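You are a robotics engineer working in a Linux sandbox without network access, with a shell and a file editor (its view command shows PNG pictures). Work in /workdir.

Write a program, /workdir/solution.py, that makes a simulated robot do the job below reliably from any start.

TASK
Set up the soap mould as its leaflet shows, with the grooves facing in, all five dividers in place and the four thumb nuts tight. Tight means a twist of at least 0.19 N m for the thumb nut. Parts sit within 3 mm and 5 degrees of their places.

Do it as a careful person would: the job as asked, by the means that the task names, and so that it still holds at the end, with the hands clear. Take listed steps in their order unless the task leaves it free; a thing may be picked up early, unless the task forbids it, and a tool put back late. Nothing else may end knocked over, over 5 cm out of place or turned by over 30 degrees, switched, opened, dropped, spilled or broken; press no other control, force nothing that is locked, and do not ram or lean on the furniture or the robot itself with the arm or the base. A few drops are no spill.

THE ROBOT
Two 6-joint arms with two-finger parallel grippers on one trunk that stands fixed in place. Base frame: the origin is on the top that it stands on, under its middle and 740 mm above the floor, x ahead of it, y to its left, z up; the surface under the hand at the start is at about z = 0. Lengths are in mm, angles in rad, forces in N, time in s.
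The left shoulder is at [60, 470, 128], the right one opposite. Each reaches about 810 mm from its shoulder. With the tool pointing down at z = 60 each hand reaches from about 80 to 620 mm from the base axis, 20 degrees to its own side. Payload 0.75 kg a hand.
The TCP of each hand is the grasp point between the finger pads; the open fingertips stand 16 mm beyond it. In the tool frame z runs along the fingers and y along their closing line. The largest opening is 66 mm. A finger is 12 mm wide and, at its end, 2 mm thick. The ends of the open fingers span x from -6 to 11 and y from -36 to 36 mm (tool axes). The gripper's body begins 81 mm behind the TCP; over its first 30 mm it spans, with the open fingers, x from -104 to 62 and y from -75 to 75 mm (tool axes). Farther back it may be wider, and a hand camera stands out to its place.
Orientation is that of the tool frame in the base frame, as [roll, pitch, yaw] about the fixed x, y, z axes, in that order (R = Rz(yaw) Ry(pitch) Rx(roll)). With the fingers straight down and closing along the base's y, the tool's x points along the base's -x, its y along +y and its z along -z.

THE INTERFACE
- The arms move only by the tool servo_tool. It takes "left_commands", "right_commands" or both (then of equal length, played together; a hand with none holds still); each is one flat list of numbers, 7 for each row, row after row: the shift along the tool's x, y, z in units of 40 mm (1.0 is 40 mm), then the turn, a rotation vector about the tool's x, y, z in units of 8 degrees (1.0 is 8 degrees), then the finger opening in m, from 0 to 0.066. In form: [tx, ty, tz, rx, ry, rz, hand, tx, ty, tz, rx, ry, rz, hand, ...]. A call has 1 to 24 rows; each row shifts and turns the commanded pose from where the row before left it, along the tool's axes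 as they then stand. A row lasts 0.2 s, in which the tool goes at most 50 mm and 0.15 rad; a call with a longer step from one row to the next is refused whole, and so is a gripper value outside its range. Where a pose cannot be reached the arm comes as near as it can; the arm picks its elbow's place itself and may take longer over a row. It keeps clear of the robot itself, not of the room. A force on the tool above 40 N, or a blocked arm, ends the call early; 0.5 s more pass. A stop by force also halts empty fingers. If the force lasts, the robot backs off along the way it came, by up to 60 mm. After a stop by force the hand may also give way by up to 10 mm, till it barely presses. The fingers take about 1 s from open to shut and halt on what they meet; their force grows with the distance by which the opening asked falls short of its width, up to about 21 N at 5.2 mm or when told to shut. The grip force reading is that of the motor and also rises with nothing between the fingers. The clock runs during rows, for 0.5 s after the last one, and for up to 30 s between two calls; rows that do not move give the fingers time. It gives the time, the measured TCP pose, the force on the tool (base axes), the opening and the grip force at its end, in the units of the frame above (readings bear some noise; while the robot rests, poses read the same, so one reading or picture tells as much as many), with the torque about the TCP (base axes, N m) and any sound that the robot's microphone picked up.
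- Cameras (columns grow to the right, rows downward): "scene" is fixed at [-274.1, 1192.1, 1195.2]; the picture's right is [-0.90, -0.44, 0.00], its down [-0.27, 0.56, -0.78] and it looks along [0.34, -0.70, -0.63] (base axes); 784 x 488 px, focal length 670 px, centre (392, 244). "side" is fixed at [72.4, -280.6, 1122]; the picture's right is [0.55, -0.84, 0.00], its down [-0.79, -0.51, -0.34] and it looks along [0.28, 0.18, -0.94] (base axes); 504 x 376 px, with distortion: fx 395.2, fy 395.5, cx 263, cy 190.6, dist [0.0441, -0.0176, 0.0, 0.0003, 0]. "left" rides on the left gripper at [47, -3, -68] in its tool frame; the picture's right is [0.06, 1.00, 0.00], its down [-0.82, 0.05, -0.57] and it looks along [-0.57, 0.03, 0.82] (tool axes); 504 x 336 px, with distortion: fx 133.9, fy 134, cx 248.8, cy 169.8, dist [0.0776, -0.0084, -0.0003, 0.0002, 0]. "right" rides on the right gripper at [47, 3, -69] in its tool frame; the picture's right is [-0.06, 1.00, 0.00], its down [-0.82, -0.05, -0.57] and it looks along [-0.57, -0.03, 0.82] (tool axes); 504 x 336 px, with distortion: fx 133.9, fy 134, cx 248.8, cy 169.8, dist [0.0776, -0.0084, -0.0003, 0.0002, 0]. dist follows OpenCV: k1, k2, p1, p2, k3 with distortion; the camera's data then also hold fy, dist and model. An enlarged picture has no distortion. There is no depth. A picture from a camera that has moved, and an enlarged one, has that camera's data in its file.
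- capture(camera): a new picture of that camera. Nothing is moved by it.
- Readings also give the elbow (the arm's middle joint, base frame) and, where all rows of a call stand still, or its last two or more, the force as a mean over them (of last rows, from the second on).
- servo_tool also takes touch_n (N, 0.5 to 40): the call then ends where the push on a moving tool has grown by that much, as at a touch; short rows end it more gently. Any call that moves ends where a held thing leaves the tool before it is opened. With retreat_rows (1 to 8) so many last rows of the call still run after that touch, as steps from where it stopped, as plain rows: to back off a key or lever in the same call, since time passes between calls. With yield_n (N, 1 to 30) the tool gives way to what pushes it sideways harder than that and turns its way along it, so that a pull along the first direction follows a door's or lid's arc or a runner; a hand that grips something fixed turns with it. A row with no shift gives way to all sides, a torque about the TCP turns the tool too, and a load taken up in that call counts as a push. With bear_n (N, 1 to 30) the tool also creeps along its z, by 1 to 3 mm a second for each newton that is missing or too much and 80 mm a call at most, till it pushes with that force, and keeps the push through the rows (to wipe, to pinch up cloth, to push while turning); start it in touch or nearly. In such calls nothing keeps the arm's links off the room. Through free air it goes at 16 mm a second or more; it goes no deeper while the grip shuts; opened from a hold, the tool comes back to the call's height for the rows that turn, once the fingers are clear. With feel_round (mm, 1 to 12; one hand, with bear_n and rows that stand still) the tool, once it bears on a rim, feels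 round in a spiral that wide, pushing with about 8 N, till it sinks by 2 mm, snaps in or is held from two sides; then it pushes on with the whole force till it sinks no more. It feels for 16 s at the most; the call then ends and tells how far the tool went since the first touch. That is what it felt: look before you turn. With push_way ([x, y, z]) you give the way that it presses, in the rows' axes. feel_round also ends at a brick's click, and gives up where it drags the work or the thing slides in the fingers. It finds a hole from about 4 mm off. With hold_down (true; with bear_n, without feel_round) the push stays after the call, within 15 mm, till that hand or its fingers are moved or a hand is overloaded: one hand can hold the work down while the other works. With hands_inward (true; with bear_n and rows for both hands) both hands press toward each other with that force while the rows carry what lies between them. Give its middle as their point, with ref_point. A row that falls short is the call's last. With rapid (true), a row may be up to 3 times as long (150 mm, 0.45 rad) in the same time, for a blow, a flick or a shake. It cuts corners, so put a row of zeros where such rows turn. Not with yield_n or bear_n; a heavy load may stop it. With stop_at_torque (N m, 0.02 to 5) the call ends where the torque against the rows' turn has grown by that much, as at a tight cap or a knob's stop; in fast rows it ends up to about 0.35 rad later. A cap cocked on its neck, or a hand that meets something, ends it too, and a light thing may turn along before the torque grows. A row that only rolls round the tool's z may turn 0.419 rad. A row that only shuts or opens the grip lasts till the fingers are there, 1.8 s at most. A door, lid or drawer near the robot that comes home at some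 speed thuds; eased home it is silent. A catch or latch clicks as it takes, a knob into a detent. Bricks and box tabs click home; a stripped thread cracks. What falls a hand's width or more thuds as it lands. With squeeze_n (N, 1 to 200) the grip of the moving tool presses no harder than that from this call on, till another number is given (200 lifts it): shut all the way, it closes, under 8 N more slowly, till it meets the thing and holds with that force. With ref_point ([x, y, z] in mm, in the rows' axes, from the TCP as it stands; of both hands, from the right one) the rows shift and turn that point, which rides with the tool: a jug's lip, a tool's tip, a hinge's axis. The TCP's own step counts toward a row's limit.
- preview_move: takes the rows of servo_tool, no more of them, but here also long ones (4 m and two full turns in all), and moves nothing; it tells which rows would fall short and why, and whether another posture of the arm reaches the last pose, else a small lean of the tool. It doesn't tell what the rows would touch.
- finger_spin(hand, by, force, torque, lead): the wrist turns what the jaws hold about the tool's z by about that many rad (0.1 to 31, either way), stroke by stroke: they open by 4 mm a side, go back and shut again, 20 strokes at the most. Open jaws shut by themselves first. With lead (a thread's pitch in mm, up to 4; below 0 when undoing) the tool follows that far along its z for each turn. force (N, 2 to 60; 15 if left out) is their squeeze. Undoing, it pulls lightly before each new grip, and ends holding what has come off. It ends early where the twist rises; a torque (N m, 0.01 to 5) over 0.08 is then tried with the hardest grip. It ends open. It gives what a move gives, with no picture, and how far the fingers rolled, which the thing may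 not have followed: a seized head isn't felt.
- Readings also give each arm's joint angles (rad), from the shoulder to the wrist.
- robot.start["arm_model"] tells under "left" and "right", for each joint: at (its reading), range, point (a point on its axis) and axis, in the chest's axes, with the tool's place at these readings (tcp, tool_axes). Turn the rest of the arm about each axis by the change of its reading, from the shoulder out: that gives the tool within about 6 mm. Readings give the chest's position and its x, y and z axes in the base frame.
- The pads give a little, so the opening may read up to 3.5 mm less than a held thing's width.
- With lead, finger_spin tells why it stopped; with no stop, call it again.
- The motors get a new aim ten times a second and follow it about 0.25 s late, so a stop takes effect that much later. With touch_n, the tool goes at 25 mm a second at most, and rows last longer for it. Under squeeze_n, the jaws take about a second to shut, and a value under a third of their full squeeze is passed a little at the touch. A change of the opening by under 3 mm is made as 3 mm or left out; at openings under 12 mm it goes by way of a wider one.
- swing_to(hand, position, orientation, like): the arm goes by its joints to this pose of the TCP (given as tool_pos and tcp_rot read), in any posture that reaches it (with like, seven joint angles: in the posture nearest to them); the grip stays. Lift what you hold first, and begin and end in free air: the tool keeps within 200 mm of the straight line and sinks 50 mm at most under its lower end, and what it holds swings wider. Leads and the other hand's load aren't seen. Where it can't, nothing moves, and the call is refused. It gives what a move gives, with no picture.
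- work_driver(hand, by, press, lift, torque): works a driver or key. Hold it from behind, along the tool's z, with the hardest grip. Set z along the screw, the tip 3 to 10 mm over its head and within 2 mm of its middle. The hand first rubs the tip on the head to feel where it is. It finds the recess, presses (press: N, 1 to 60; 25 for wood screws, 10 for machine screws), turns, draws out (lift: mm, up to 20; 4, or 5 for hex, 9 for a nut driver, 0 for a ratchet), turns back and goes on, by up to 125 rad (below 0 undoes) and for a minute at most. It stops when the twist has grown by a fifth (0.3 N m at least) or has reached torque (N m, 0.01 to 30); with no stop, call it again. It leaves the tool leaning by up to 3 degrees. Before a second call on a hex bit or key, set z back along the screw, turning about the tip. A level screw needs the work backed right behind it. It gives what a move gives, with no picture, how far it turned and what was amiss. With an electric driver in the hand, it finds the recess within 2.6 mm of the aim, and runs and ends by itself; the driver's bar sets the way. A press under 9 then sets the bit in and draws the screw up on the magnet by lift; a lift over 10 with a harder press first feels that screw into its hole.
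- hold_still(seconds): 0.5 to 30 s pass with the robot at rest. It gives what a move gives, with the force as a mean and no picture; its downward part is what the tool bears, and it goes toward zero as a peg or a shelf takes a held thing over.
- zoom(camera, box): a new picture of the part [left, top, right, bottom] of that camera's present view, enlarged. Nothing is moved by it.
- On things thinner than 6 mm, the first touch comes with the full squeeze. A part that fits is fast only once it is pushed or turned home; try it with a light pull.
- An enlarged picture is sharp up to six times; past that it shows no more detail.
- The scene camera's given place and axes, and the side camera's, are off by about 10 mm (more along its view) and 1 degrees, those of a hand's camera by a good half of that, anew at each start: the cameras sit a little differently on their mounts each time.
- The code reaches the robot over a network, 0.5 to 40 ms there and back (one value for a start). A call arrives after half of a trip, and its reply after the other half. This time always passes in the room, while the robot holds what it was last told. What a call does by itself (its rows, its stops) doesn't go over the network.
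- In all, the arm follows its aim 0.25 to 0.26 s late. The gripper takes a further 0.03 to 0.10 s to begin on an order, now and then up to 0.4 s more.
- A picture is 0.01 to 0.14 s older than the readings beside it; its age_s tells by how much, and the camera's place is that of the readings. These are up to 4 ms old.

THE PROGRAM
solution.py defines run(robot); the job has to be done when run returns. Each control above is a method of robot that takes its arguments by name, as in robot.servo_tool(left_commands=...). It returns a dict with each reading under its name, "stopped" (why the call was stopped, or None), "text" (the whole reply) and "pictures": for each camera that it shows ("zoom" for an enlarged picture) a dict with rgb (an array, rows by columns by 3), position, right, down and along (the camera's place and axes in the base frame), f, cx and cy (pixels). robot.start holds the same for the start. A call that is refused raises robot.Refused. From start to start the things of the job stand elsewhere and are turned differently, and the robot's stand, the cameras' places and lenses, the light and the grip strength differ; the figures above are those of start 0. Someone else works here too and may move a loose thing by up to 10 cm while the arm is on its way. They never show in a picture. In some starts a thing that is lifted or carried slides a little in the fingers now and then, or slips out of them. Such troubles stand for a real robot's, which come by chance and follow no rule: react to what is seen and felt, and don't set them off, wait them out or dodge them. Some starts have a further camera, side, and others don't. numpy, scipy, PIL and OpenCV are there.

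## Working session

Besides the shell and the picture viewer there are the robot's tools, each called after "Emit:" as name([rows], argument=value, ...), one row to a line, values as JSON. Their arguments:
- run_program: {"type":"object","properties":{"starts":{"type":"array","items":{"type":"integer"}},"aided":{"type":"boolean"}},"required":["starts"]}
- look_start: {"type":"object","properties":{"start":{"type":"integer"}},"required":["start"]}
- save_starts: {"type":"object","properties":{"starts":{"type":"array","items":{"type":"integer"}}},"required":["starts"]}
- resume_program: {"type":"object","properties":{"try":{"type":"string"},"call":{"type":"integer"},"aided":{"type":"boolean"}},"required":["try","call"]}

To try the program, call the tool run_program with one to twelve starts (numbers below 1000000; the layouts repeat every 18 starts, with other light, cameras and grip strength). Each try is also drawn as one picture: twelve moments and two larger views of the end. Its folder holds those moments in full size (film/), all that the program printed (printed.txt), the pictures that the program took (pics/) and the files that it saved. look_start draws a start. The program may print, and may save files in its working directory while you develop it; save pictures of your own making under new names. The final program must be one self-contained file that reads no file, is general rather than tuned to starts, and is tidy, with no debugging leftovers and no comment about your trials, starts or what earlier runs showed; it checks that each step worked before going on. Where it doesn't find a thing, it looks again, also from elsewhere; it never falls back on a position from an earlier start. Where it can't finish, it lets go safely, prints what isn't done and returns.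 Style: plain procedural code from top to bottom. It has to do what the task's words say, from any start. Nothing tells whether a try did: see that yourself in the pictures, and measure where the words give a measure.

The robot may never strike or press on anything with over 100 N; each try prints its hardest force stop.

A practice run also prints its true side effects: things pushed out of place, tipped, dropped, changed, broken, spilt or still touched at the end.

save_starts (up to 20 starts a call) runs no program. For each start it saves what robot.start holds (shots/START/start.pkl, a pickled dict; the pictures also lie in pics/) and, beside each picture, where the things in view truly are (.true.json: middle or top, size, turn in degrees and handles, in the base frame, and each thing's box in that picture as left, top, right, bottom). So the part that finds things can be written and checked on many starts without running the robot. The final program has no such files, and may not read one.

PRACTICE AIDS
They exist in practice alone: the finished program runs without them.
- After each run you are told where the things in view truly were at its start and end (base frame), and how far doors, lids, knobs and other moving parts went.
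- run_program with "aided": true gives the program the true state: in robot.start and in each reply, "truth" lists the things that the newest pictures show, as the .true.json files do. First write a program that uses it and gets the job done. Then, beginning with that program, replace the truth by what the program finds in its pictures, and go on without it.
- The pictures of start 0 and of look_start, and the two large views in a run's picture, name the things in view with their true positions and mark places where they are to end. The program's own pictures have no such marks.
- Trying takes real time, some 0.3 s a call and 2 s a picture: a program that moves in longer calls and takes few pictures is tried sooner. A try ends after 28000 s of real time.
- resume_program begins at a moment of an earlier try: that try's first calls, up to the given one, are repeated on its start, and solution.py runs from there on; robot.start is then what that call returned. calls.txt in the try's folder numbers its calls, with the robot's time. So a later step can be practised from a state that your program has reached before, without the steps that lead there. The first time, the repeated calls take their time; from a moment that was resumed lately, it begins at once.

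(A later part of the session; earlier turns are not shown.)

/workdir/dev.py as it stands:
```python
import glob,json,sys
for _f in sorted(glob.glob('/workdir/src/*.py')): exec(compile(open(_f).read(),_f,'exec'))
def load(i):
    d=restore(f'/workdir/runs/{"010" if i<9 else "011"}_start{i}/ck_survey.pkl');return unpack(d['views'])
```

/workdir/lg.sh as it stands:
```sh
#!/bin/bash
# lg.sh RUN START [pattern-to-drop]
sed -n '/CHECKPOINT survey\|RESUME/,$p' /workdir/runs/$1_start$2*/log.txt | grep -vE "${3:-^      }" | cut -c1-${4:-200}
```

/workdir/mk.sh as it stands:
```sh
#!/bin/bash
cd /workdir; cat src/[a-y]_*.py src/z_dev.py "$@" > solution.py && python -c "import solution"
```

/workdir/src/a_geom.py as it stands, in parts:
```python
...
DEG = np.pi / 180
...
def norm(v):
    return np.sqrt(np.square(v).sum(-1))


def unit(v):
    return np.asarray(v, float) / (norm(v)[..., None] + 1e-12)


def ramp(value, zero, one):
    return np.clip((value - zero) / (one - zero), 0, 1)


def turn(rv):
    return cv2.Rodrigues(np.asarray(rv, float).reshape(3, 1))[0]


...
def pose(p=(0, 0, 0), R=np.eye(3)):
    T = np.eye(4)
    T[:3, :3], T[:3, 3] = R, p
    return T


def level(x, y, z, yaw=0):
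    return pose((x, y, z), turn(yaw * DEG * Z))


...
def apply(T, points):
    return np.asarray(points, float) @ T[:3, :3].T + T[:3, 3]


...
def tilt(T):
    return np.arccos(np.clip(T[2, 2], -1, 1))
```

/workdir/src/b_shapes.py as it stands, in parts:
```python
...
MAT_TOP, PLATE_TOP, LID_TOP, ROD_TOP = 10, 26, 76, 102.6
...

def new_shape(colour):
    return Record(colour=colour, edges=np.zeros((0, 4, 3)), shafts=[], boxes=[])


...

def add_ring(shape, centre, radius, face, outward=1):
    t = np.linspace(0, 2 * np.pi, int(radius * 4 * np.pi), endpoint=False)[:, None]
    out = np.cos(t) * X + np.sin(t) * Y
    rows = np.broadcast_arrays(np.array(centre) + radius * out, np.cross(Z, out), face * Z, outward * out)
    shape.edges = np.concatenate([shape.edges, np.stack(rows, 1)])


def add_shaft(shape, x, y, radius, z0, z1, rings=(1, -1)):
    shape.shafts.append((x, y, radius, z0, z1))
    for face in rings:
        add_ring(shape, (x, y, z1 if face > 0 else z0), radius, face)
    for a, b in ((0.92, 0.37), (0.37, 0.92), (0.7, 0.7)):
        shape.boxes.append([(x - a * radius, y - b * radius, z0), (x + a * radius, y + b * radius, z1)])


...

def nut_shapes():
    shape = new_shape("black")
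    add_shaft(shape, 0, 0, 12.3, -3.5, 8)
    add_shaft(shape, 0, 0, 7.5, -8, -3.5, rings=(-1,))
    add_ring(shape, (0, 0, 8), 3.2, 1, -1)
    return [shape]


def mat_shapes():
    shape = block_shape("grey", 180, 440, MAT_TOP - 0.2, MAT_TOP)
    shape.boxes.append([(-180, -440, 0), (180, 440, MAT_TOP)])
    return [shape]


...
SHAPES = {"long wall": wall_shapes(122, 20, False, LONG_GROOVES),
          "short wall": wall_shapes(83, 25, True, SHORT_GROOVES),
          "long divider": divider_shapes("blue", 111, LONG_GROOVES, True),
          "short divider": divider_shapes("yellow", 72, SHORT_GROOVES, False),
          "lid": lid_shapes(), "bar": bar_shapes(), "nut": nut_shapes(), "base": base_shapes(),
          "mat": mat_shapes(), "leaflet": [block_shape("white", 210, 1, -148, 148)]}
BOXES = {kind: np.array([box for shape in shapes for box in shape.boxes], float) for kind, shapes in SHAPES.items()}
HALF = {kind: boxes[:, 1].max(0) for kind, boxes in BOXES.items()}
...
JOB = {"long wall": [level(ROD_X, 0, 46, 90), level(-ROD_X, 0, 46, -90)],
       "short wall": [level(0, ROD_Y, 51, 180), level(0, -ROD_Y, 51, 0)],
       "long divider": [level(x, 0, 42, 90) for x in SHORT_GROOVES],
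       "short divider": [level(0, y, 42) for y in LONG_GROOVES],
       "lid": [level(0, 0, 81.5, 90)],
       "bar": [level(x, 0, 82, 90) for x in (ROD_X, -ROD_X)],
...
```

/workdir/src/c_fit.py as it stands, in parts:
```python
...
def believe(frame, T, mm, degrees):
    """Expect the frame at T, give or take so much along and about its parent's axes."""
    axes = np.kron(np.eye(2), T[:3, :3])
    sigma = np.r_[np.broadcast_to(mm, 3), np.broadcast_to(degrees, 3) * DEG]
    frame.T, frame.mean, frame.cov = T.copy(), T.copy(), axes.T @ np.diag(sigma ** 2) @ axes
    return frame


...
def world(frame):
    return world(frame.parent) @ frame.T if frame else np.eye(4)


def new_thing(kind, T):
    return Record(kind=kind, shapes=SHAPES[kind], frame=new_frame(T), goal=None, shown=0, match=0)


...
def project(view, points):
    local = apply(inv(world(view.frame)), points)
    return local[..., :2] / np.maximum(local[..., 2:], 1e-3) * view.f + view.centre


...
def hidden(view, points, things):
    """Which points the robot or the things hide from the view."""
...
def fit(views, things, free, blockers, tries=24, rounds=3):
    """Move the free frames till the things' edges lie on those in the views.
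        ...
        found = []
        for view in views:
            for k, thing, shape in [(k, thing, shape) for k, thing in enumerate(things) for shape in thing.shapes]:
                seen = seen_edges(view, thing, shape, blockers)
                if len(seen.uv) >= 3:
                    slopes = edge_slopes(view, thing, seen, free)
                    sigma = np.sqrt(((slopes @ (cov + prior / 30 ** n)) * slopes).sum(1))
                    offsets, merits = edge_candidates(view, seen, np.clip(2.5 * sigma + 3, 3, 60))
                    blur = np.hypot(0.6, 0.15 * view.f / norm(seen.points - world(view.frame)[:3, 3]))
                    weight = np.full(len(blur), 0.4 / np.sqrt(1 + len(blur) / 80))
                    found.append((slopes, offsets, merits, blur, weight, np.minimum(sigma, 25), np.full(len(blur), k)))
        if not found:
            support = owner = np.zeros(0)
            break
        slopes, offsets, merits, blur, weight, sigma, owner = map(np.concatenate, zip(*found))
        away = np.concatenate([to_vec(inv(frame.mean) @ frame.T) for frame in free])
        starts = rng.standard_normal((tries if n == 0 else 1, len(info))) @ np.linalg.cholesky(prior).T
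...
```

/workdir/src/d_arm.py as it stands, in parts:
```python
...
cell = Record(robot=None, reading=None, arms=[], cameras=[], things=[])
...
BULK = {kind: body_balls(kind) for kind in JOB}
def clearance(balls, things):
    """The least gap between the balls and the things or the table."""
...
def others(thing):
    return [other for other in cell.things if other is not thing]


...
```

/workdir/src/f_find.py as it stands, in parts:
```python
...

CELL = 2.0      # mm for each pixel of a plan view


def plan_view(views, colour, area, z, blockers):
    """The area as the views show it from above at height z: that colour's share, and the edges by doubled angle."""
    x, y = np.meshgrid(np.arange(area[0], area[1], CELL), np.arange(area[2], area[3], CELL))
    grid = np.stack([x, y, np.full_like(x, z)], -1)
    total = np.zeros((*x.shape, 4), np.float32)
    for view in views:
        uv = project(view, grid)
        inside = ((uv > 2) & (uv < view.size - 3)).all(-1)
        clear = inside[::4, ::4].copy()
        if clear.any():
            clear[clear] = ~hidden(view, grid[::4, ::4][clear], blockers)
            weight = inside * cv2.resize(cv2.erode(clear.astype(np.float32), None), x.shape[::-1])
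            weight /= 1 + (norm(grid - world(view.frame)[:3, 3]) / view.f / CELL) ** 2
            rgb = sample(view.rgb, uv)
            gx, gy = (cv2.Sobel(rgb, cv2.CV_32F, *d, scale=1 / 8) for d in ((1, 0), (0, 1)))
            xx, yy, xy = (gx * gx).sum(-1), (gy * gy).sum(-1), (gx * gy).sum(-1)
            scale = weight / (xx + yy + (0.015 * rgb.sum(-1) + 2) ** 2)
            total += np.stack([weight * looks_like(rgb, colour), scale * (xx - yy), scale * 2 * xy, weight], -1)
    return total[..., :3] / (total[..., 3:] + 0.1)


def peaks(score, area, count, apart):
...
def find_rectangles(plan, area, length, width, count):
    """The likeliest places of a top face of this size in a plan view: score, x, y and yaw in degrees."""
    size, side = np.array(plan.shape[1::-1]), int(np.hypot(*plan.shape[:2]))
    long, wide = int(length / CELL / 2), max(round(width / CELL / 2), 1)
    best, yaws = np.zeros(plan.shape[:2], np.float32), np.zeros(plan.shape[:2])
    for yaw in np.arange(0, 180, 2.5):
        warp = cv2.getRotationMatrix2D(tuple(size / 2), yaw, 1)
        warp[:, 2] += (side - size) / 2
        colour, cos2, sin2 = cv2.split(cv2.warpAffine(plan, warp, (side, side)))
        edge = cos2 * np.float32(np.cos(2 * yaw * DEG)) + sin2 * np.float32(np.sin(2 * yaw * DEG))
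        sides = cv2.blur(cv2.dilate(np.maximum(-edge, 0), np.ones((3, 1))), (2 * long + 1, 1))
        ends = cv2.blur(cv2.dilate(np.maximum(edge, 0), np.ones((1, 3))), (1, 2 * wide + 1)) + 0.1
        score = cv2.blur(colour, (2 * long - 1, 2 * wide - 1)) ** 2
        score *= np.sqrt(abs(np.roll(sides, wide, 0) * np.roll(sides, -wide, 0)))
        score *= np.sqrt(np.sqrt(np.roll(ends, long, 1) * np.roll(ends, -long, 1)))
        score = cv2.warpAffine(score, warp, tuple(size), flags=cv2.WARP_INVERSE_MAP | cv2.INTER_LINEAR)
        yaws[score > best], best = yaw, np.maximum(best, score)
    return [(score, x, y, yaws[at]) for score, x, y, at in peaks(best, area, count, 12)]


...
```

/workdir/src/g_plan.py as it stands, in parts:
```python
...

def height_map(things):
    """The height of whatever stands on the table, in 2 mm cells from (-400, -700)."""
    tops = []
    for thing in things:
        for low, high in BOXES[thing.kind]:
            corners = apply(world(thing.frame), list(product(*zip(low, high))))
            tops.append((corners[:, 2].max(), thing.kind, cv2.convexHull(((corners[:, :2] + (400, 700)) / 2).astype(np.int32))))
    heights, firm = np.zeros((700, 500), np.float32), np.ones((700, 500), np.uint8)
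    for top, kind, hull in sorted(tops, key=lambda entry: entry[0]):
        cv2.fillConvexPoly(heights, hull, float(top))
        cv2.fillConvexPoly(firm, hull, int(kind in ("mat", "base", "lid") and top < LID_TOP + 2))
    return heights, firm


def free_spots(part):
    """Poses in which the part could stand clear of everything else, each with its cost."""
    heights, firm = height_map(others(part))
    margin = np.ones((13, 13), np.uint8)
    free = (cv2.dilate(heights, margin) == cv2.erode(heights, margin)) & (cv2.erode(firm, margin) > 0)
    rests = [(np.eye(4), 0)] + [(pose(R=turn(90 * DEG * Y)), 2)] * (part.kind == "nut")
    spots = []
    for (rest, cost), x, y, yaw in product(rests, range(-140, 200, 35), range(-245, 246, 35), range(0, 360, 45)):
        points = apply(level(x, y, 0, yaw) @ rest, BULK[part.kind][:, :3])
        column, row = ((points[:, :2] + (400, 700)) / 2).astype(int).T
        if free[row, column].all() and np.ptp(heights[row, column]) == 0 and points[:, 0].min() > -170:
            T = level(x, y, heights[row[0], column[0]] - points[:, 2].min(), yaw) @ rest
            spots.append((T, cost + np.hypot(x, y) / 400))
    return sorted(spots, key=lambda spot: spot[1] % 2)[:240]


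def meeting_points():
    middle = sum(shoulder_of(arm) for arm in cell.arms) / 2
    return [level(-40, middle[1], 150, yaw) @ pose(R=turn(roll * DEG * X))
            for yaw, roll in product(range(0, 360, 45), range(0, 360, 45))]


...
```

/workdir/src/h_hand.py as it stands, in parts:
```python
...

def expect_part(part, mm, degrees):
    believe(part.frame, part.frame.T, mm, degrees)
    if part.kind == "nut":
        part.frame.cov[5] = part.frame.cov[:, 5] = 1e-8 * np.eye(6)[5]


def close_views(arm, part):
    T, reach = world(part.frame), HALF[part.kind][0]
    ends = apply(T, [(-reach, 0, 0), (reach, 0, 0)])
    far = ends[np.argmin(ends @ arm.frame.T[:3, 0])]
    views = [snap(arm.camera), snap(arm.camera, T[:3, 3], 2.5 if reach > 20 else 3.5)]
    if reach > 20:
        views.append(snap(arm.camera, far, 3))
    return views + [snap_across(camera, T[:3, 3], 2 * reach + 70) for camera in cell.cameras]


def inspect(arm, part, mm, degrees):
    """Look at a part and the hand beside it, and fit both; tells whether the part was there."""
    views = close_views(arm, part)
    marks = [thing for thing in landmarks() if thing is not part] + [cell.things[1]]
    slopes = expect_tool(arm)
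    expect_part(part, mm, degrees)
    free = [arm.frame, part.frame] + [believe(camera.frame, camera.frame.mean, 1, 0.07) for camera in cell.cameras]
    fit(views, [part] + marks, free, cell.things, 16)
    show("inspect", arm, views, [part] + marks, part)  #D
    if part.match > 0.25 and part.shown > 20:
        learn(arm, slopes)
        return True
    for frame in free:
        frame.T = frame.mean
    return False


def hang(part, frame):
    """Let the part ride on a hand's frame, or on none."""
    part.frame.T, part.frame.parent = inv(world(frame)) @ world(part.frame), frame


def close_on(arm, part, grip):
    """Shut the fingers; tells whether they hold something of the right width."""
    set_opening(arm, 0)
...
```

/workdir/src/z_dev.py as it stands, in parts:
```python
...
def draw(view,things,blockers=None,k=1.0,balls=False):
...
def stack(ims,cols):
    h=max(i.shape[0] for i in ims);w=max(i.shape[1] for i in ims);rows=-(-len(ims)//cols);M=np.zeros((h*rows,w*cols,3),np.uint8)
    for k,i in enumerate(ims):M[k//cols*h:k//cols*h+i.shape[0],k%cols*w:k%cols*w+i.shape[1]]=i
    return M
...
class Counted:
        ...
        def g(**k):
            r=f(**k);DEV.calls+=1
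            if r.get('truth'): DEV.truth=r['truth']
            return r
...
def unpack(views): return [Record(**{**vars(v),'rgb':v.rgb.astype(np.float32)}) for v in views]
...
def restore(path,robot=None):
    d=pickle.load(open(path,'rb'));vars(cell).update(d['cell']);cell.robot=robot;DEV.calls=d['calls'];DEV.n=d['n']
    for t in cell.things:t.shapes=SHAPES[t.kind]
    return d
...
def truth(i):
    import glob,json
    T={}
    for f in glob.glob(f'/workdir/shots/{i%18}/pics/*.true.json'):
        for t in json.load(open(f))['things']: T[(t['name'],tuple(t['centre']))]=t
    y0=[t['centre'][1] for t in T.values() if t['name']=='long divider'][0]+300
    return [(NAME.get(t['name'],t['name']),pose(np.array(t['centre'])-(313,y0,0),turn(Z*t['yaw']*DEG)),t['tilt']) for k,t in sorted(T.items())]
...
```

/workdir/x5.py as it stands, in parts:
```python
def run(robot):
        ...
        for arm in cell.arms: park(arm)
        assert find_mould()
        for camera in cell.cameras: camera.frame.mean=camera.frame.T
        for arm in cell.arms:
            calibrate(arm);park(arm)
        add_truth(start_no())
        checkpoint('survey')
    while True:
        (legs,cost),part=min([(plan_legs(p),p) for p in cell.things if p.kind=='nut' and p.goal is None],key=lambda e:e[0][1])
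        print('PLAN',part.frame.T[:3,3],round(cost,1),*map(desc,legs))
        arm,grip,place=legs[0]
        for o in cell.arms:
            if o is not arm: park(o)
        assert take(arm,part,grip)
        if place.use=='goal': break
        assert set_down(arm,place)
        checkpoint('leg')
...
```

View /workdir/v/o.jpg

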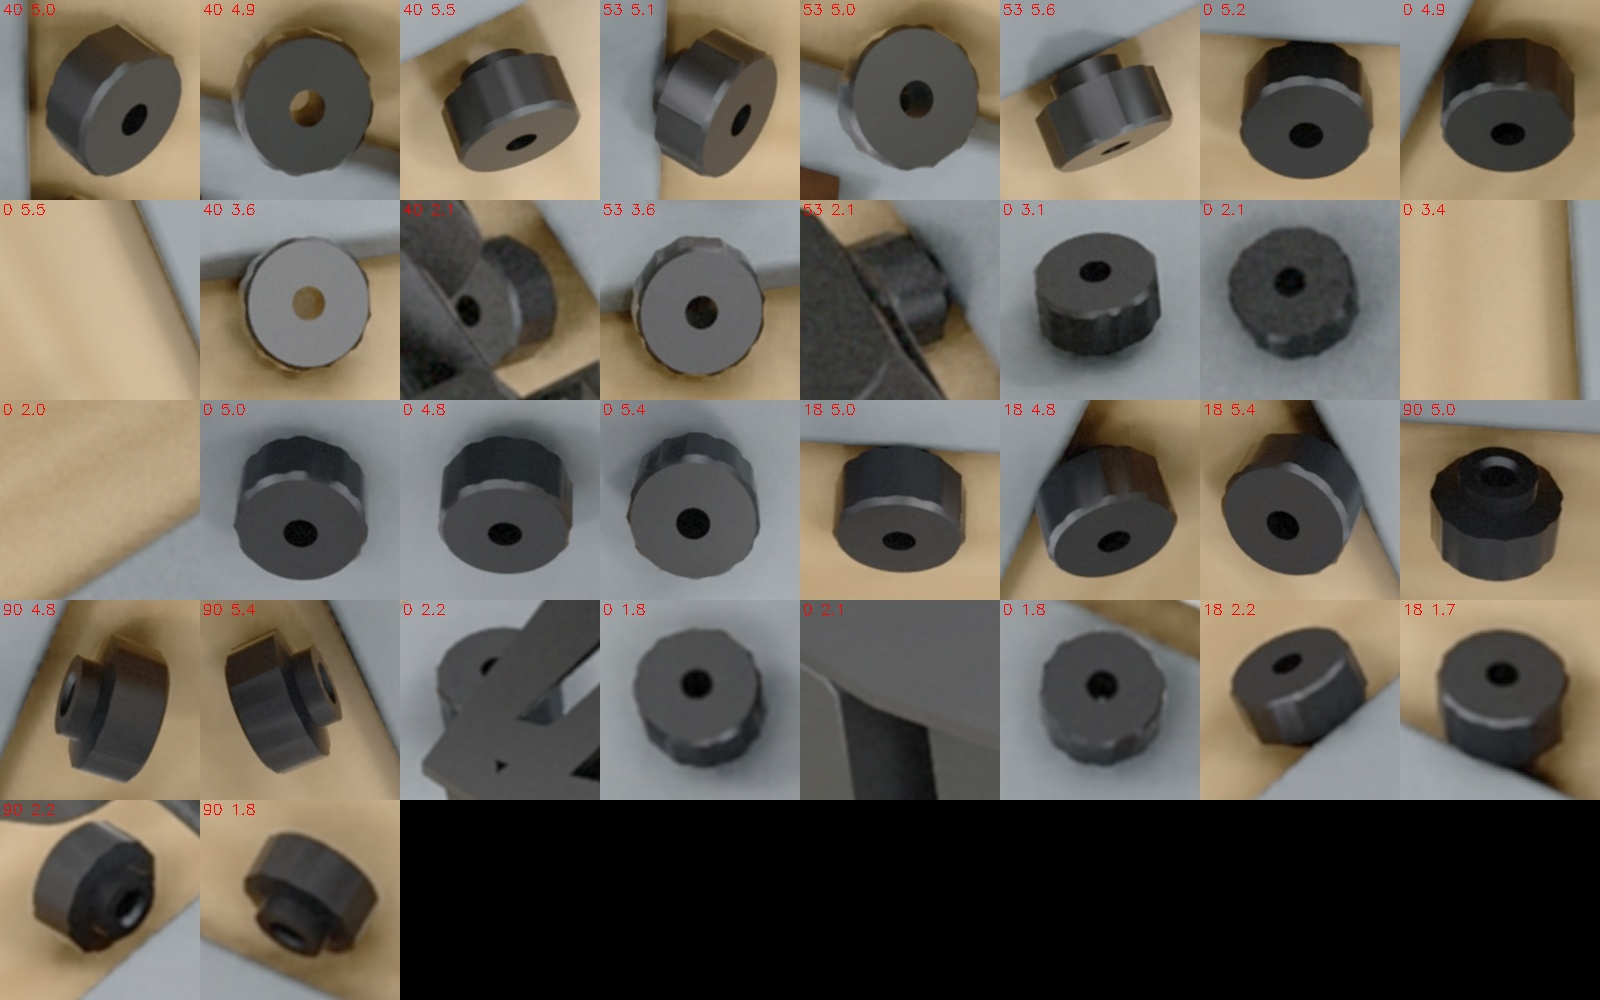

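```bash
cd /workdir; cat > v/n2.py <<'E'
exec(open('/workdir/dev.py').read())
def mk(R=12.3,z1=7,z0=-3,Rt=11.6,rb=7,rh=3.1,rc=4.3):
    shape=new_shape("black")
    add_shaft(shape,0,0,R,z0,z1)
    shape.edges[:,2]=np.where(shape.edges[:,:1,2]>0,unit(shape.edges[:,2]+shape.edges[:,3]),shape.edges[:,2])
    n=len(shape.edges);add_ring(shape,(0,0,8),Rt,1);shape.edges[n:,3]=unit(shape.edges[n:,2]+shape.edges[n:,3])
    add_shaft(shape,0,0,rb,-8,z0,rings=(-1,))
    add_ring(shape,(0,0,8),rh,1,-1);add_ring(shape,(0,0,-8),rc,-1,-1)
    SHAPES['nut']=[shape];BOXES['nut']=np.array(shape.boxes,float)
G=[]
for f in sorted(glob.glob('runs/016_start*/ck_*.pkl')):
    d=restore(f);g={}
    for T,t,v in d['out']:
        v=unpack([v])[0]
        g.setdefault(tuple(T[:3,3]),(T,t,[]))[2].append(v)
    G+=[x for k,x in g.items() if k[1]>230 and k!=(267.,358.,8.)]
mk()
P=[]
for T,t,V in G:
    best=None
    for az in range(0,360,30) if t else [0]:
        n=new_thing('nut',pose(T[:3,3],turn(az*DEG*Z)@turn(t*DEG*Y)));expect_part(n,2,10)
        fit(V[:3],[n],[n.frame],[n],12,4)
        if best is None or n.match>best.match: best=n
    P.append(best.frame.T);print(T[:3,3],t,best.frame.T[:3,3],round(tilt(best.frame.T)/DEG),round(best.match,2))
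def score(**k):
    mk(**k);s=0;N=[]
    for (T,t,V),p in zip(G,P):
        for v in V[:3]:
            n=new_thing('nut',p);expect_part(n,.7,1);fit([v],[n],[n.frame],[n],1,2);s+=n.match;N.append((v,n))
    return s/len(N),N
p=dict(R=12.3,z1=7,z0=-3,Rt=11.6,rb=7,rh=3.1,rc=4.3)
for it in range(2):
    for k in p:
        c=[(score(**{**p,k:p[k]+d})[0],p[k]+d) for d in np.array((-4,-2,-1,0,1,2,4))*(.25/(1+it))];p[k]=max(c)[1]
    print(p,max(c)[0])
s,N=score(**p);ims=[]
for v,n in N:
    im=draw(v,[n],[n],k=1.6);c=(project(v,n.frame.T[:3,3])*1.6).astype(int);ims.append(im[max(c[1]-130,0):c[1]+130,max(c[0]-130,0):c[0]+130])
cv2.imwrite('v/o.jpg',stack(ims,6))
E
time python v/n2.py
```

```text
[128. 456.  11.] 40 [126.88 457.14  12.36] 39 0.23
[171. 449.  12.] 53 [171.04 450.32  13.29] 52 0.2
[209. 318.  18.] 0 [210.41 318.51  18.11] 3 0.24
[263. 395.  10.] 18 [264.  394.6  10.7] 15 0.22
[265. 267.  13.] 90 [266.56 265.83  13.55] 91 0.25
{'R': np.float64(12.55), 'z1': np.float64(7.0), 'z0': np.float64(-3.0), 'Rt': np.float64(11.85), 'rb': np.float64(7.25), 'rh': np.float64(3.35), 'rc': np.float64(4.3)} 0.30216884337202177
{'R': np.float64(12.675), 'z1': np.float64(7.0), 'z0': np.float64(-2.875), 'Rt': np.float64(11.85), 'rb': np.float64(7.25), 'rh': np.float64(3.35), 'rc': np.float64(4.05)} 0.3099275744561674
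real	0m12.315s
user	0m12.412s
sys	0m0.108s
```

View /workdir/v/o.jpg

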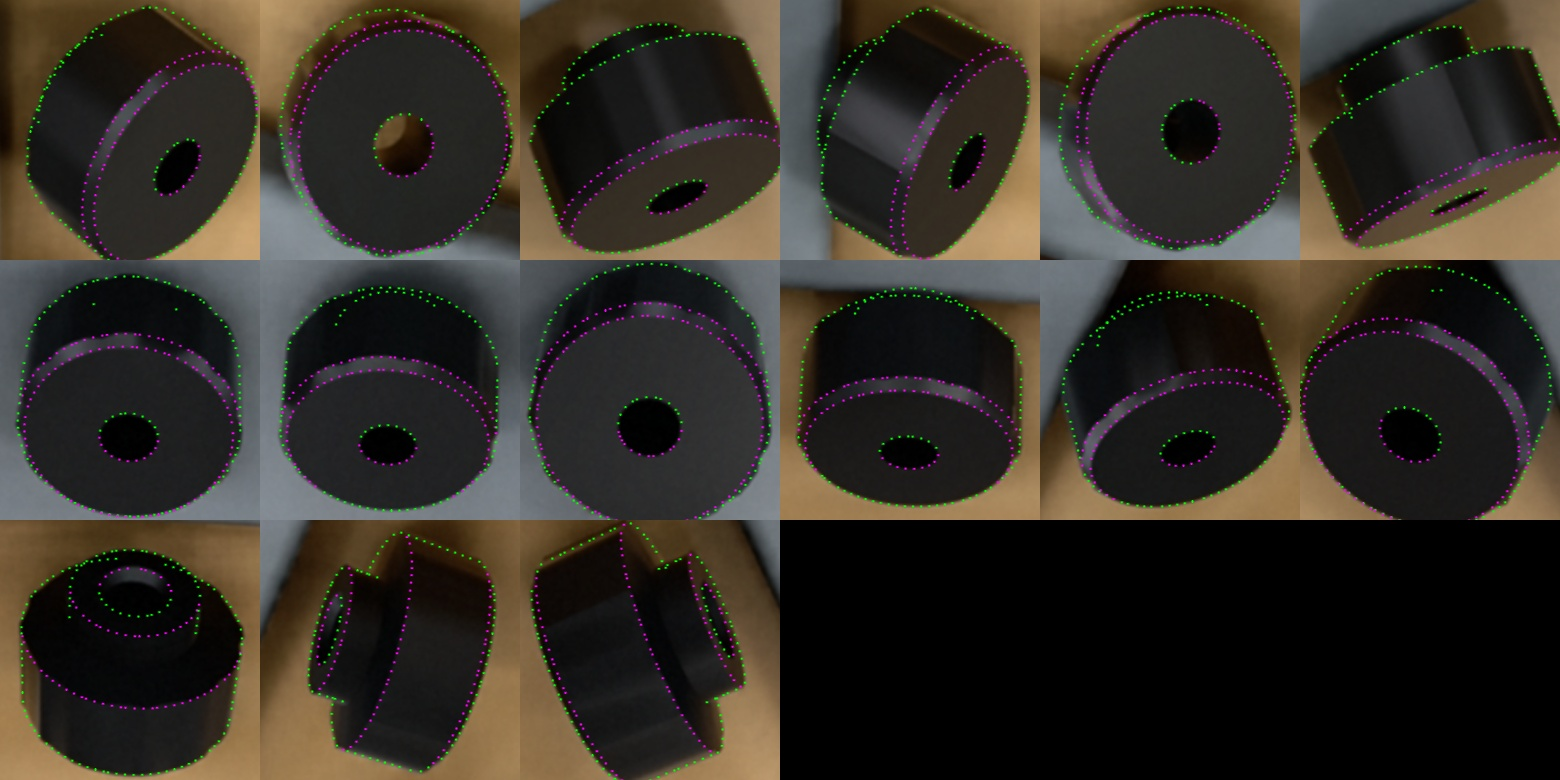

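```bash
cd /workdir; python - <<'E'
p='src/b_shapes.py';s=open(p).read()
a=s.index('def nut_shapes');b=s.index('def mat_shapes')
s=s[:a]+'''def nut_shapes():
    shape = new_shape("black", rough=0.3)
    add_shaft(shape, 0, 0, 12.6, -2.9, 7.6, rings=(-1,))
    add_shaft(shape, 0, 0, 7.25, -8, -2.9, rings=(-1,))
    add_ring(shape, (0, 0, 8), 12, 1)
    add_ring(shape, (0, 0, 8), 3.3, 1, undercut=3)
    return [shape]


'''+s[b:]
s=s.replace('''def new_shape(colour):
    return Record(colour=colour, ''','''def new_shape(colour, rough=0.15):
    return Record(colour=colour, rough=rough, ''')
s=s.replace("def add_ring(shape, centre, radius, face, outward=1):","def add_ring(shape, centre, radius, face, outward=1, undercut=0):")
s=s.replace("face * Z, outward * out)","face * Z,\n                               unit(outward * out - undercut * face * Z))")
open(p,'w').write(s)
p='src/c_fit.py';s=open(p).read()
s=s.replace("np.hypot(0.6, 0.15 * view.f","np.hypot(0.6, shape.rough * view.f")
open(p,'w').write(s)
p='src/h_hand.py';s=open(p).read()
s=s.replace("2.5 if reach > 20 else 3.5","2.5").replace("part.match > 0.25","part.match > 0.2")
open(p,'w').write(s)
p='src/g_plan.py';s=open(p).read()
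s=s.replace("24.6,","25.2,")
open(p,'w').write(s)
E
sed -i "s/if p.kind=='nut' and p.goal is None\]/if p.kind=='nut' and p.goal is None and p.frame.T[1,3]<440]/" x5.py; ./mk.sh x5.py
```

```text
(no output)
```

Emit:
resume_program(try="runs/014_start4", call=757, aided=true)

```text
start 4: the program crashed; ended at 847 s after 13 calls; force stops 0; side effects: none; picture: runs/017_start4/film.png
truly, at the start (base frame, mm): long mould wall middle [460.0, -105.0, 30.0], turned -90.0 degrees; short mould wall middle [240.0, -271.0, 35.0], turned 0.0 degrees; long divider middle [460.0, -405.0, 26.0], turned -90.0 degrees; clamp bar middle [425.0, 190.0, 16.0], turned -90.0 degrees; long mould wall middle [518.0, -105.0, 30.0], turned 90.0 degrees; short mould wall middle [220.0, -318.0, 35.0], turned -1.0 degrees; long divider middle [518.0, -405.0, 26.0], turned -90.0 degrees; clamp bar middle [475.0, 190.0, 16.0], turned -90.0 degrees; short divider middle [310.0, -395.0, 26.0], turned 0.0 degrees; short divider middle [310.0, -447.0, 26.0], turned 0.0 degrees; short divider middle [310.0, -499.0, 26.0], turned 0.0 degrees; mould lid middle [227.0, 219.0, 32.0], turned 155.0 degrees; thumb nut middle [439.0, 345.0, 10.0], turned 26.0 degrees; thumb nut middle [544.0, 272.0, 18.0], turned 11.0 degrees; thumb nut middle [583.0, 179.0, 8.0], turned 46.0 degrees; thumb nut middle [525.0, 59.0, 18.0], turned 125.0 degrees
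truly, at the end (base frame, mm): long mould wall middle [389.0, -105.0, 47.0], turned 90.0 degrees; short mould wall middle [312.0, 10.0, 52.0], turned 180.0 degrees; clamp bar middle [238.0, -105.0, 83.0], turned -90.0 degrees; long mould wall middle [237.0, -105.0, 47.0], turned -90.0 degrees; short mould wall middle [312.0, -220.0, 52.0], turned 0.0 degrees; clamp bar middle [389.0, -105.0, 83.0], turned -90.0 degrees; mould lid middle [315.0, -105.0, 83.0], turned -90.0 degrees; thumb nut middle [439.0, 345.0, 10.0], turned 25.0 degrees; thumb nut middle [463.0, 303.0, 18.0], turned 4.0 degrees; thumb nut middle [583.0, 179.0, 8.0], turned 46.0 degrees; thumb nut middle [525.0, 59.0, 18.0], turned 125.0 degrees; mould base middle [313.0, -105.0, 56.0], turned -90.0 degrees; mould leaflet middle [673.0, -105.0, 133.0], turned -90.0 degrees; mould board middle [385.0, -105.0, 10.0], turned -90.0 degrees
Traceback (most recent call last):
  File "solution.py", line 1363, in run
    assert take(arm,part,grip)
           ~~~~^^^^^^^^^^^^^^^
AssertionError
```

```bash
cd /workdir; ls runs | tail -1; ./lg.sh 017 4 "^      " 900
```

```text
017_start4
RESUME ['/workdir/runs/014_start4/ck_757.pkl', '826.7', '396.1', '-88.6', '142.4', '272.2', '-430.1', '214.8'] [826.7, 395.9, -88.4, 142.4, 272.2, -430.1, 214.8]
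PLAN [231. 377.  18.] 0.0 l[x-3 l0]>goal(-75,114,96 y0 t0)
[100 c764] inspect nut:0.20/152 mat:0.56/519 left d[-0.7 -1.2  0.1  0.  -0.   0.1] part d[-5.9  4.9 -1.3 -0.3  0.4 -0. ]
   at grip [0.6 0.7 0.7 0.1 0.1 0. ]
   closed 0.0 25.9
```

View /workdir/runs/017_start4/o/100.jpg

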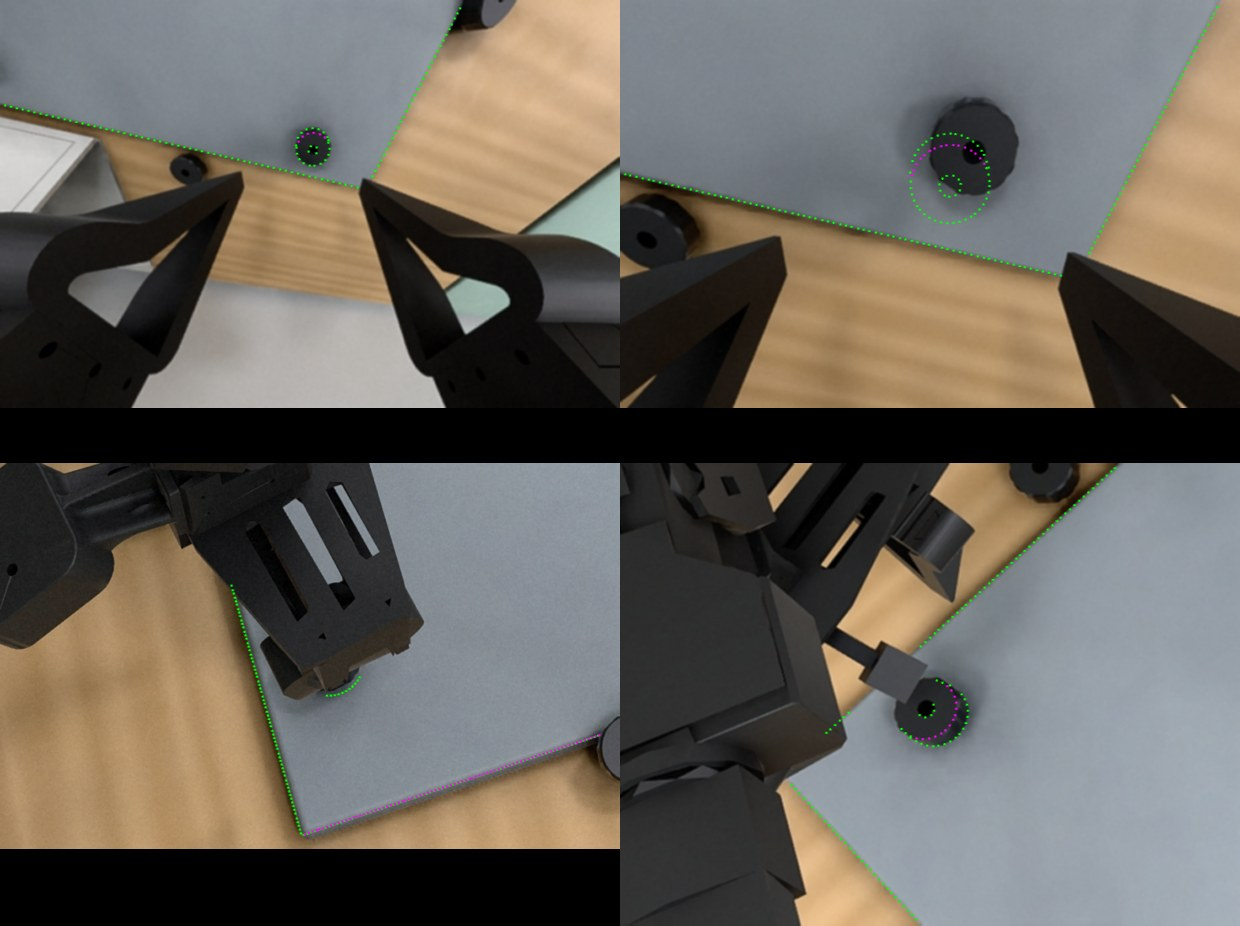

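```bash
cd /workdir; python - <<'E'
p='src/g_plan.py';s=open(p).read()
a=s.index('def height_map');b=s.index('def free_spots')
s=s[:a]+s[b:]
a=s.index('def free_spots');b=s.index('def meeting_points')
s=s[:a]+'''def free_spots(part):
    """Poses in which the part could stand clear of everything else, each with its cost."""
    heights, margin = height_map(others(part), TABLE), np.ones((13, 13), np.uint8)
    firm = height_map([thing for thing in others(part) if thing.kind in ("mat", "base", "lid")], TABLE)
    free = (cv2.dilate(heights, margin) == cv2.erode(firm, margin)) & (heights < LID_TOP + 2)
    rests = [(np.eye(4), 0)] + [(pose(R=turn(90 * DEG * Y)), 2)] * (part.kind == "nut")
    spots = []
    for (rest, cost), x, y, yaw in product(rests, range(-140, 200, 35), range(-175, 246, 35), range(0, 360, 45)):
        points = apply(level(x, y, 0, yaw) @ rest, BULK[part.kind][:, :3])
        column, row = ((points[:, :2] - TABLE[::2]) / CELL).astype(int).T
        if (points[:, :2] > (-165, -195)).all() and free[row, column].all() and np.ptp(heights[row, column]) == 0:
            T = level(x, y, heights[row[0], column[0]] - points[:, 2].min(), yaw) @ rest
            spots.append((T, cost + np.hypot(x, y) / 400))
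    return sorted(spots, key=lambda spot: spot[1] % 2)[:240]


'''+s[b:]
open(p,'w').write(s)

p='src/f_find.py';s=open(p).read()
s=s.replace('''CELL = 2.0      # mm for each pixel of a plan view
''','''CELL = 2.0                                 # mm for each pixel of a plan view
TABLE = np.array([-260, 420, -620, 620])   # the area that is searched: x from, to, y from, to


def height_map(things, area):
    """The height of these things above the table, as a plan view."""
    heights, tops = np.zeros((int((area[3] - area[2]) / CELL), int((area[1] - area[0]) / CELL)), np.float32), []
    for thing in things:
        tops += [apply(world(thing.frame), list(product(*box.T))) for box in BOXES[thing.kind]]
    for corners in sorted(tops, key=lambda corners: corners[:, 2].max()):
        outline = cv2.convexHull(((corners[:, :2] - area[::2]) / CELL).astype(np.int32))
        cv2.fillConvexPoly(heights, outline, float(corners[:, 2].max()))
    return heights
''')
s=s.replace("grid = np.stack([x, y, np.full_like(x, z)], -1)","grid = np.stack([x, y, z + 0 * x], -1)")
s=s.replace("size, side = np.array(plan.shape[1::-1]), int(np.hypot(*plan.shape[:2]))","size, side = np.array(plan.shape[1::-1]), int(np.hypot(*plan.shape[:2]))")
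s+='''

def expect_part(part, mm, degrees):
    believe(part.frame, part.frame.T, mm, degrees)
    if part.kind == "nut":
        part.frame.cov[5] = part.frame.cov[:, 5] = 1e-8 * np.eye(6)[5]


def best_views(views, T, count):
    """The views that show this place in most detail."""
    def detail(view):
        uv = project(view, T[:3, 3])
        shown = (uv > 0).all() and (uv < view.size).all() and not hidden(view, T[None, :3, 3], [])[0]
        return shown * view.f / norm(T[:3, 3] - world(view.frame)[:3, 3])
    return [view for view in sorted(views, key=detail, reverse=True)[:count] if detail(view) > 0]


def try_pose(views, kind, T, mm, degrees, tries):
    part = new_thing(kind, T)
    expect_part(part, mm, degrees)
    fit(best_views(views, T, 7), [part], [part.frame], cell.things + [part], tries)
    part.match *= ramp(part.shown, 15, 40)
    return part


def best_turn(views, part):
    """The best fit among the ways that the part could be turned in its place."""
    T = part.frame.T
    if part.kind == "nut":
        leans = [(0, 0), (0, 180)] + list(product(range(0, 360, 45), (20, 48, 90)))
        turns = [level(*T[:3, 3], yaw) @ pose(R=turn(lean * DEG * Y)) for yaw, lean in leans]
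        trials = [try_pose(views, "nut", P, 2.5, 10, 6) for P in turns]
    else:
        turns = [T @ pose(R=turn(np.pi * axis)) for axis in {"wall": (X, Y, Z), "divider": (X,)}.get(part.kind.split()[-1], ())]
        trials = [try_pose(views, part.kind, P, 2, 2, 4) for P in turns]
    best = max(trials + [part], key=lambda trial: trial.match)
    return try_pose(views, part.kind, best.frame.T, 1.5, 3 if part.kind == "nut" else 1.5, 4)


def likely_poses(views, kind, area, ground, lying, count):
    """Poses at which the plan view hints at a part of this kind, standing or lying on the ground."""
    rest = pose(R=turn(lying * 90 * DEG * X))
    length, width, height = abs(rest[:3, :3] @ HALF[kind]) * 2
    top = {"lid": 16, "nut": 13}.get(kind, height)
    plan = plan_view(views, SHAPES[kind][0].colour, area, ground + top, cell.things)
    if kind == "nut":
        spots = np.maximum(cv2.blur(plan[..., 0], (9, 9)) - 1.5 * cv2.blur(plan[..., 0], (29, 29)), 0)
        found = [(score, x, y, 0) for score, x, y, _ in peaks(spots, area, count, 22)]
    else:
        found = find_rectangles(plan, area, length - 20 * (kind == "long wall"), width, count)
    return [level(x, y, ground[int((y - area[2]) / CELL), int((x - area[0]) / CELL)] + height / 2, yaw) @ rest
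            for score, x, y, yaw in found if score > found[0][0] / 6]


def stands_free(part):
    """Whether the part keeps out of the things that are already known."""
    core = BULK[part.kind][:, :3] * 0.8
    return clearance(np.c_[apply(part.frame.T, core), np.zeros(len(core))], cell.things) > -2.5


def missing(kind):
    return len(JOB[kind]) - sum(thing.kind == kind for thing in cell.things)


def find_parts(views, area):
    """Add the missing parts that these views show to the known things."""
    for lying, propped in ((0, 0), (1, 0), (1, 1), (0, 1)):
        for kind in ("lid", "long divider", "short divider", "bar", "long wall", "short wall", "nut"):
            if not missing(kind) or (lying and kind in ("lid", "nut")):
                continue
            ground = height_map([thing for thing in cell.things if propped or thing.kind in ("mat", "base")], area)
            ground = cv2.morphologyEx(ground, cv2.MORPH_OPEN, np.ones((5, 5)))
            ground = cv2.dilate(ground, np.ones((41, 41))) if propped or kind == "lid" else ground
            degrees = (15, 15, 3) if lying or propped else (3, 3, 2)
            trials = [try_pose(views, kind, T, (5, 5, 6), degrees, 24)
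                      for T in likely_poses(views, kind, area, ground, lying, missing(kind) + 3)]
            for part in sorted(trials, key=lambda trial: -trial.match):
                if missing(kind) and part.match > 0.1 and stands_free(part):
                    first = part.match  #D
                    part = best_turn(views, part)
                    print("  find", kind, lying, propped, part.frame.T[:3, 3].round(), round(first, 2), round(part.match, 2), part.shown)  #D
                    if part.match > FOUND[kind] and stands_free(part):
                        cell.things.append(part)


FOUND = dict.fromkeys(JOB, 0.25)
'''
open(p,'w').write(s)
p='src/h_hand.py';s=open(p).read()
a=s.index('def expect_part');b=s.index('def close_views')
s=s[:a]+s[b:]
open(p,'w').write(s)
E
cat > v/f1.py <<'E'
exec(open('/workdir/dev.py').read())
cv2.setNumThreads(1)
noside='n' in sys.argv;verbose='v' in sys.argv
_print=print
def report(i):
    out=[]
    for k,T,t in truth(i):
        c=[p for p in cell.things if p.kind==k]
        p=min(c,key=lambda p:norm(p.frame.T[:3,3]-T[:3,3])) if c else None
        if p is None or norm(p.frame.T[:3,3]-T[:3,3])>15: out.append(f'MISSED {k} {T[:3,3]} t{t}');continue
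        F=p.frame.T;dy=(np.degrees(np.arctan2(F[1,0],F[0,0])-np.arctan2(T[1,0],T[0,0]))+180)%360-180
        if 'wall' not in k or t>45: dy=(dy+90)%180-90
        if k=='nut': dy=0
        d=norm(F[:3,3]-T[:3,3]);dt=tilt(F)/DEG-t
        if d>3.5 or abs(dy)>3 or abs(dt)>(12 if k=='nut' else 4): out.append(f'BAD {k} {T[:3,3]} t{t}: d{d:.1f} yaw{dy:.0f} tilt{dt:.0f} m{p.match:.2f}')
    return out
for i in [int(a) for a in sys.argv[1:] if a.isdigit()]:
    V=load(i)
    if noside: V=V[:3]+V[6:]
    t0=time.process_time()
    if not verbose: print=lambda *a:None
    find_parts(V,TABLE);print=_print
    print('==',i,f'{time.process_time()-t0:.0f}s',' '.join(f"{k[:1]+k.split()[-1][:1]}:{min([p.match for p in cell.things if p.kind==k]+[9]):.2f}" for k in JOB),*report(i),flush=True)
E
export OMP_NUM_THREADS=1 OPENBLAS_NUM_THREADS=1; (python v/f1.py v 15 > v/a.txt 2>&1 &  python v/f1.py v 3 > v/b.txt 2>&1; wait); cat v/a.txt v/b.txt
```

```text
  find lid 0 0 [-62. 308.  32.] 0.51 0.5 1152
  find long divider 0 0 [ 206. -301.   25.] 0.43 0.43 549
  find long divider 0 0 [ 206. -301.   24.] 0.42 0.43 550
  find short divider 0 0 [  -3. -343.   26.] 0.5 0.45 599
  find short divider 0 0 [  -3. -395.   25.] 0.49 0.51 513
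  find short divider 0 0 [  -3. -395.   25.] 0.49 0.51 511
  find bar 0 0 [112. 296.  17.] 0.55 0.59 700
  find bar 0 0 [112. 296.  17.] 0.55 0.59 700
  find long wall 0 0 [147.  -0.  30.] 0.43 0.5 903
  find long wall 0 0 [ 179. -216.   30.] 0.39 0.53 923
  find short wall 0 0 [   2. -164.   34.] 0.49 0.45 861
  find short wall 0 0 [  26. -437.   34.] 0.33 0.33 703
  find nut 0 0 [217. 386.  18.] 0.47 0.47 164
  find nut 0 0 [218. 205.  17.] 0.45 0.44 185
  find nut 0 0 [276. 265.   7.] 0.4 0.4 163
  find nut 0 0 [ 64. 167.  18.] 0.39 0.38 231
== 15 24s lw:0.50 sw:0.33 ld:0.43 sd:0.45 ll:0.50 bb:0.59 nn:0.38 MISSED bar [162. 452.  15.] t4 MISSED long divider [ 147. -300.   26.] t0 BAD short divider [  -3. -342.   26.] t0: d0.8 yaw-0 tilt179 m0.45 MISSED short divider [  -3. -290.   26.] t0
  find lid 0 0 [-25. 373.  32.] 0.39 0.38 1020
  find long divider 0 0 [ 206. -301.   25.] 0.43 0.43 559
  find long divider 0 0 [ 206. -301.   25.] 0.42 0.43 560
  find short divider 0 0 [  -3. -343.   26.] 0.62 0.62 504
  find short divider 0 0 [  -3. -395.   26.] 0.53 0.53 576
  find short divider 0 0 [  -3. -395.   26.] 0.53 0.53 576
  find bar 0 0 [-65. 199.  17.] 0.55 0.55 871
  find bar 0 0 [-65. 199.  17.] 0.55 0.55 871
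  find long wall 0 0 [206.  -0.  30.] 0.51 0.52 1207
  find long wall 0 0 [147.  -0.  30.] 0.39 0.48 1160
  find short wall 0 0 [   6. -179.   35.] 0.55 0.55 776
  find nut 0 0 [218. 386.  19.] 0.38 0.38 165
  find nut 0 0 [249. 451.  12.] 0.36 0.43 58
  find short wall 1 0 [  32. -475.   12.] 0.31 0.37 858
  find nut 0 1 [237. 324.  19.] 0.39 0.38 141
  find nut 0 1 [241. 448.  27.] 0.16 0.2 59
== 3 25s lw:0.48 sw:0.37 ld:0.43 sd:0.53 ll:0.38 bb:0.55 nn:0.38 MISSED bar [148. 298.  16.] t0 MISSED long divider [ 147. -300.   26.] t0 MISSED short divider [  -3. -290.   26.] t0 MISSED nut [232. 207.  18.] t0
```

```bash
cd /workdir; cat > v/f2.py <<'E'
exec(open('/workdir/dev.py').read())
ims=[]
for i in (3,13,0):
    V=load(i);g=height_map(cell.things[:2],TABLE)
    plan=plan_view(V,'black',TABLE,g+13,cell.things)
    spots=np.maximum(cv2.blur(plan[...,0],(9,9))-1.5*cv2.blur(plan[...,0],(29,29)),0)
    im=np.clip(np.hstack([plan[...,0],spots*2])*255,0,255).astype(np.uint8);ims.append(cv2.cvtColor(im,cv2.COLOR_GRAY2BGR))
    print([(round(float(s),2),x,y) for s,x,y,_ in peaks(spots,TABLE,9,22)])
cv2.imwrite('v/o.jpg',stack(ims,3))
E
python v/f2.py
```

```text
[(0.53, np.float64(252.0), np.float64(452.0)), (0.37, np.float64(216.0), np.float64(388.0)), (0.35, np.float64(-160.0), np.float64(-438.0)), (0.28, np.float64(240.0), np.float64(324.0)), (0.26, np.float64(236.0), np.float64(210.0)), (0.23, np.float64(236.0), np.float64(-30.0)), (0.23, np.float64(148.0), np.float64(412.0)), (0.22, np.float64(178.0), np.float64(-54.0)), (0.22, np.float64(236.0), np.float64(-76.0))]
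[(0.49, np.float64(172.0), np.float64(450.0)), (0.49, np.float64(266.0), np.float64(360.0)), (0.47, np.float64(126.0), np.float64(458.0)), (0.34, np.float64(184.0), np.float64(-90.0)), (0.34, np.float64(-158.0), np.float64(476.0)), (0.34, np.float64(214.0), np.float64(204.0)), (0.33, np.float64(184.0), np.float64(-66.0)), (0.33, np.float64(328.0), np.float64(146.0)), (0.33, np.float64(-152.0), np.float64(-490.0))]
[(0.62, np.float64(-80.0), np.float64(182.0)), (0.59, np.float64(206.0), np.float64(400.0)), (0.48, np.float64(206.0), np.float64(162.0)), (0.47, np.float64(-4.0), np.float64(178.0)), (0.39, np.float64(-160.0), np.float64(-334.0)), (0.31, np.float64(-170.0), np.float64(-314.0)), (0.3, np.float64(-236.0), np.float64(478.0)), (0.27, np.float64(-152.0), np.float64(-358.0)), (0.26, np.float64(-50.0), np.float64(-182.0))]
```

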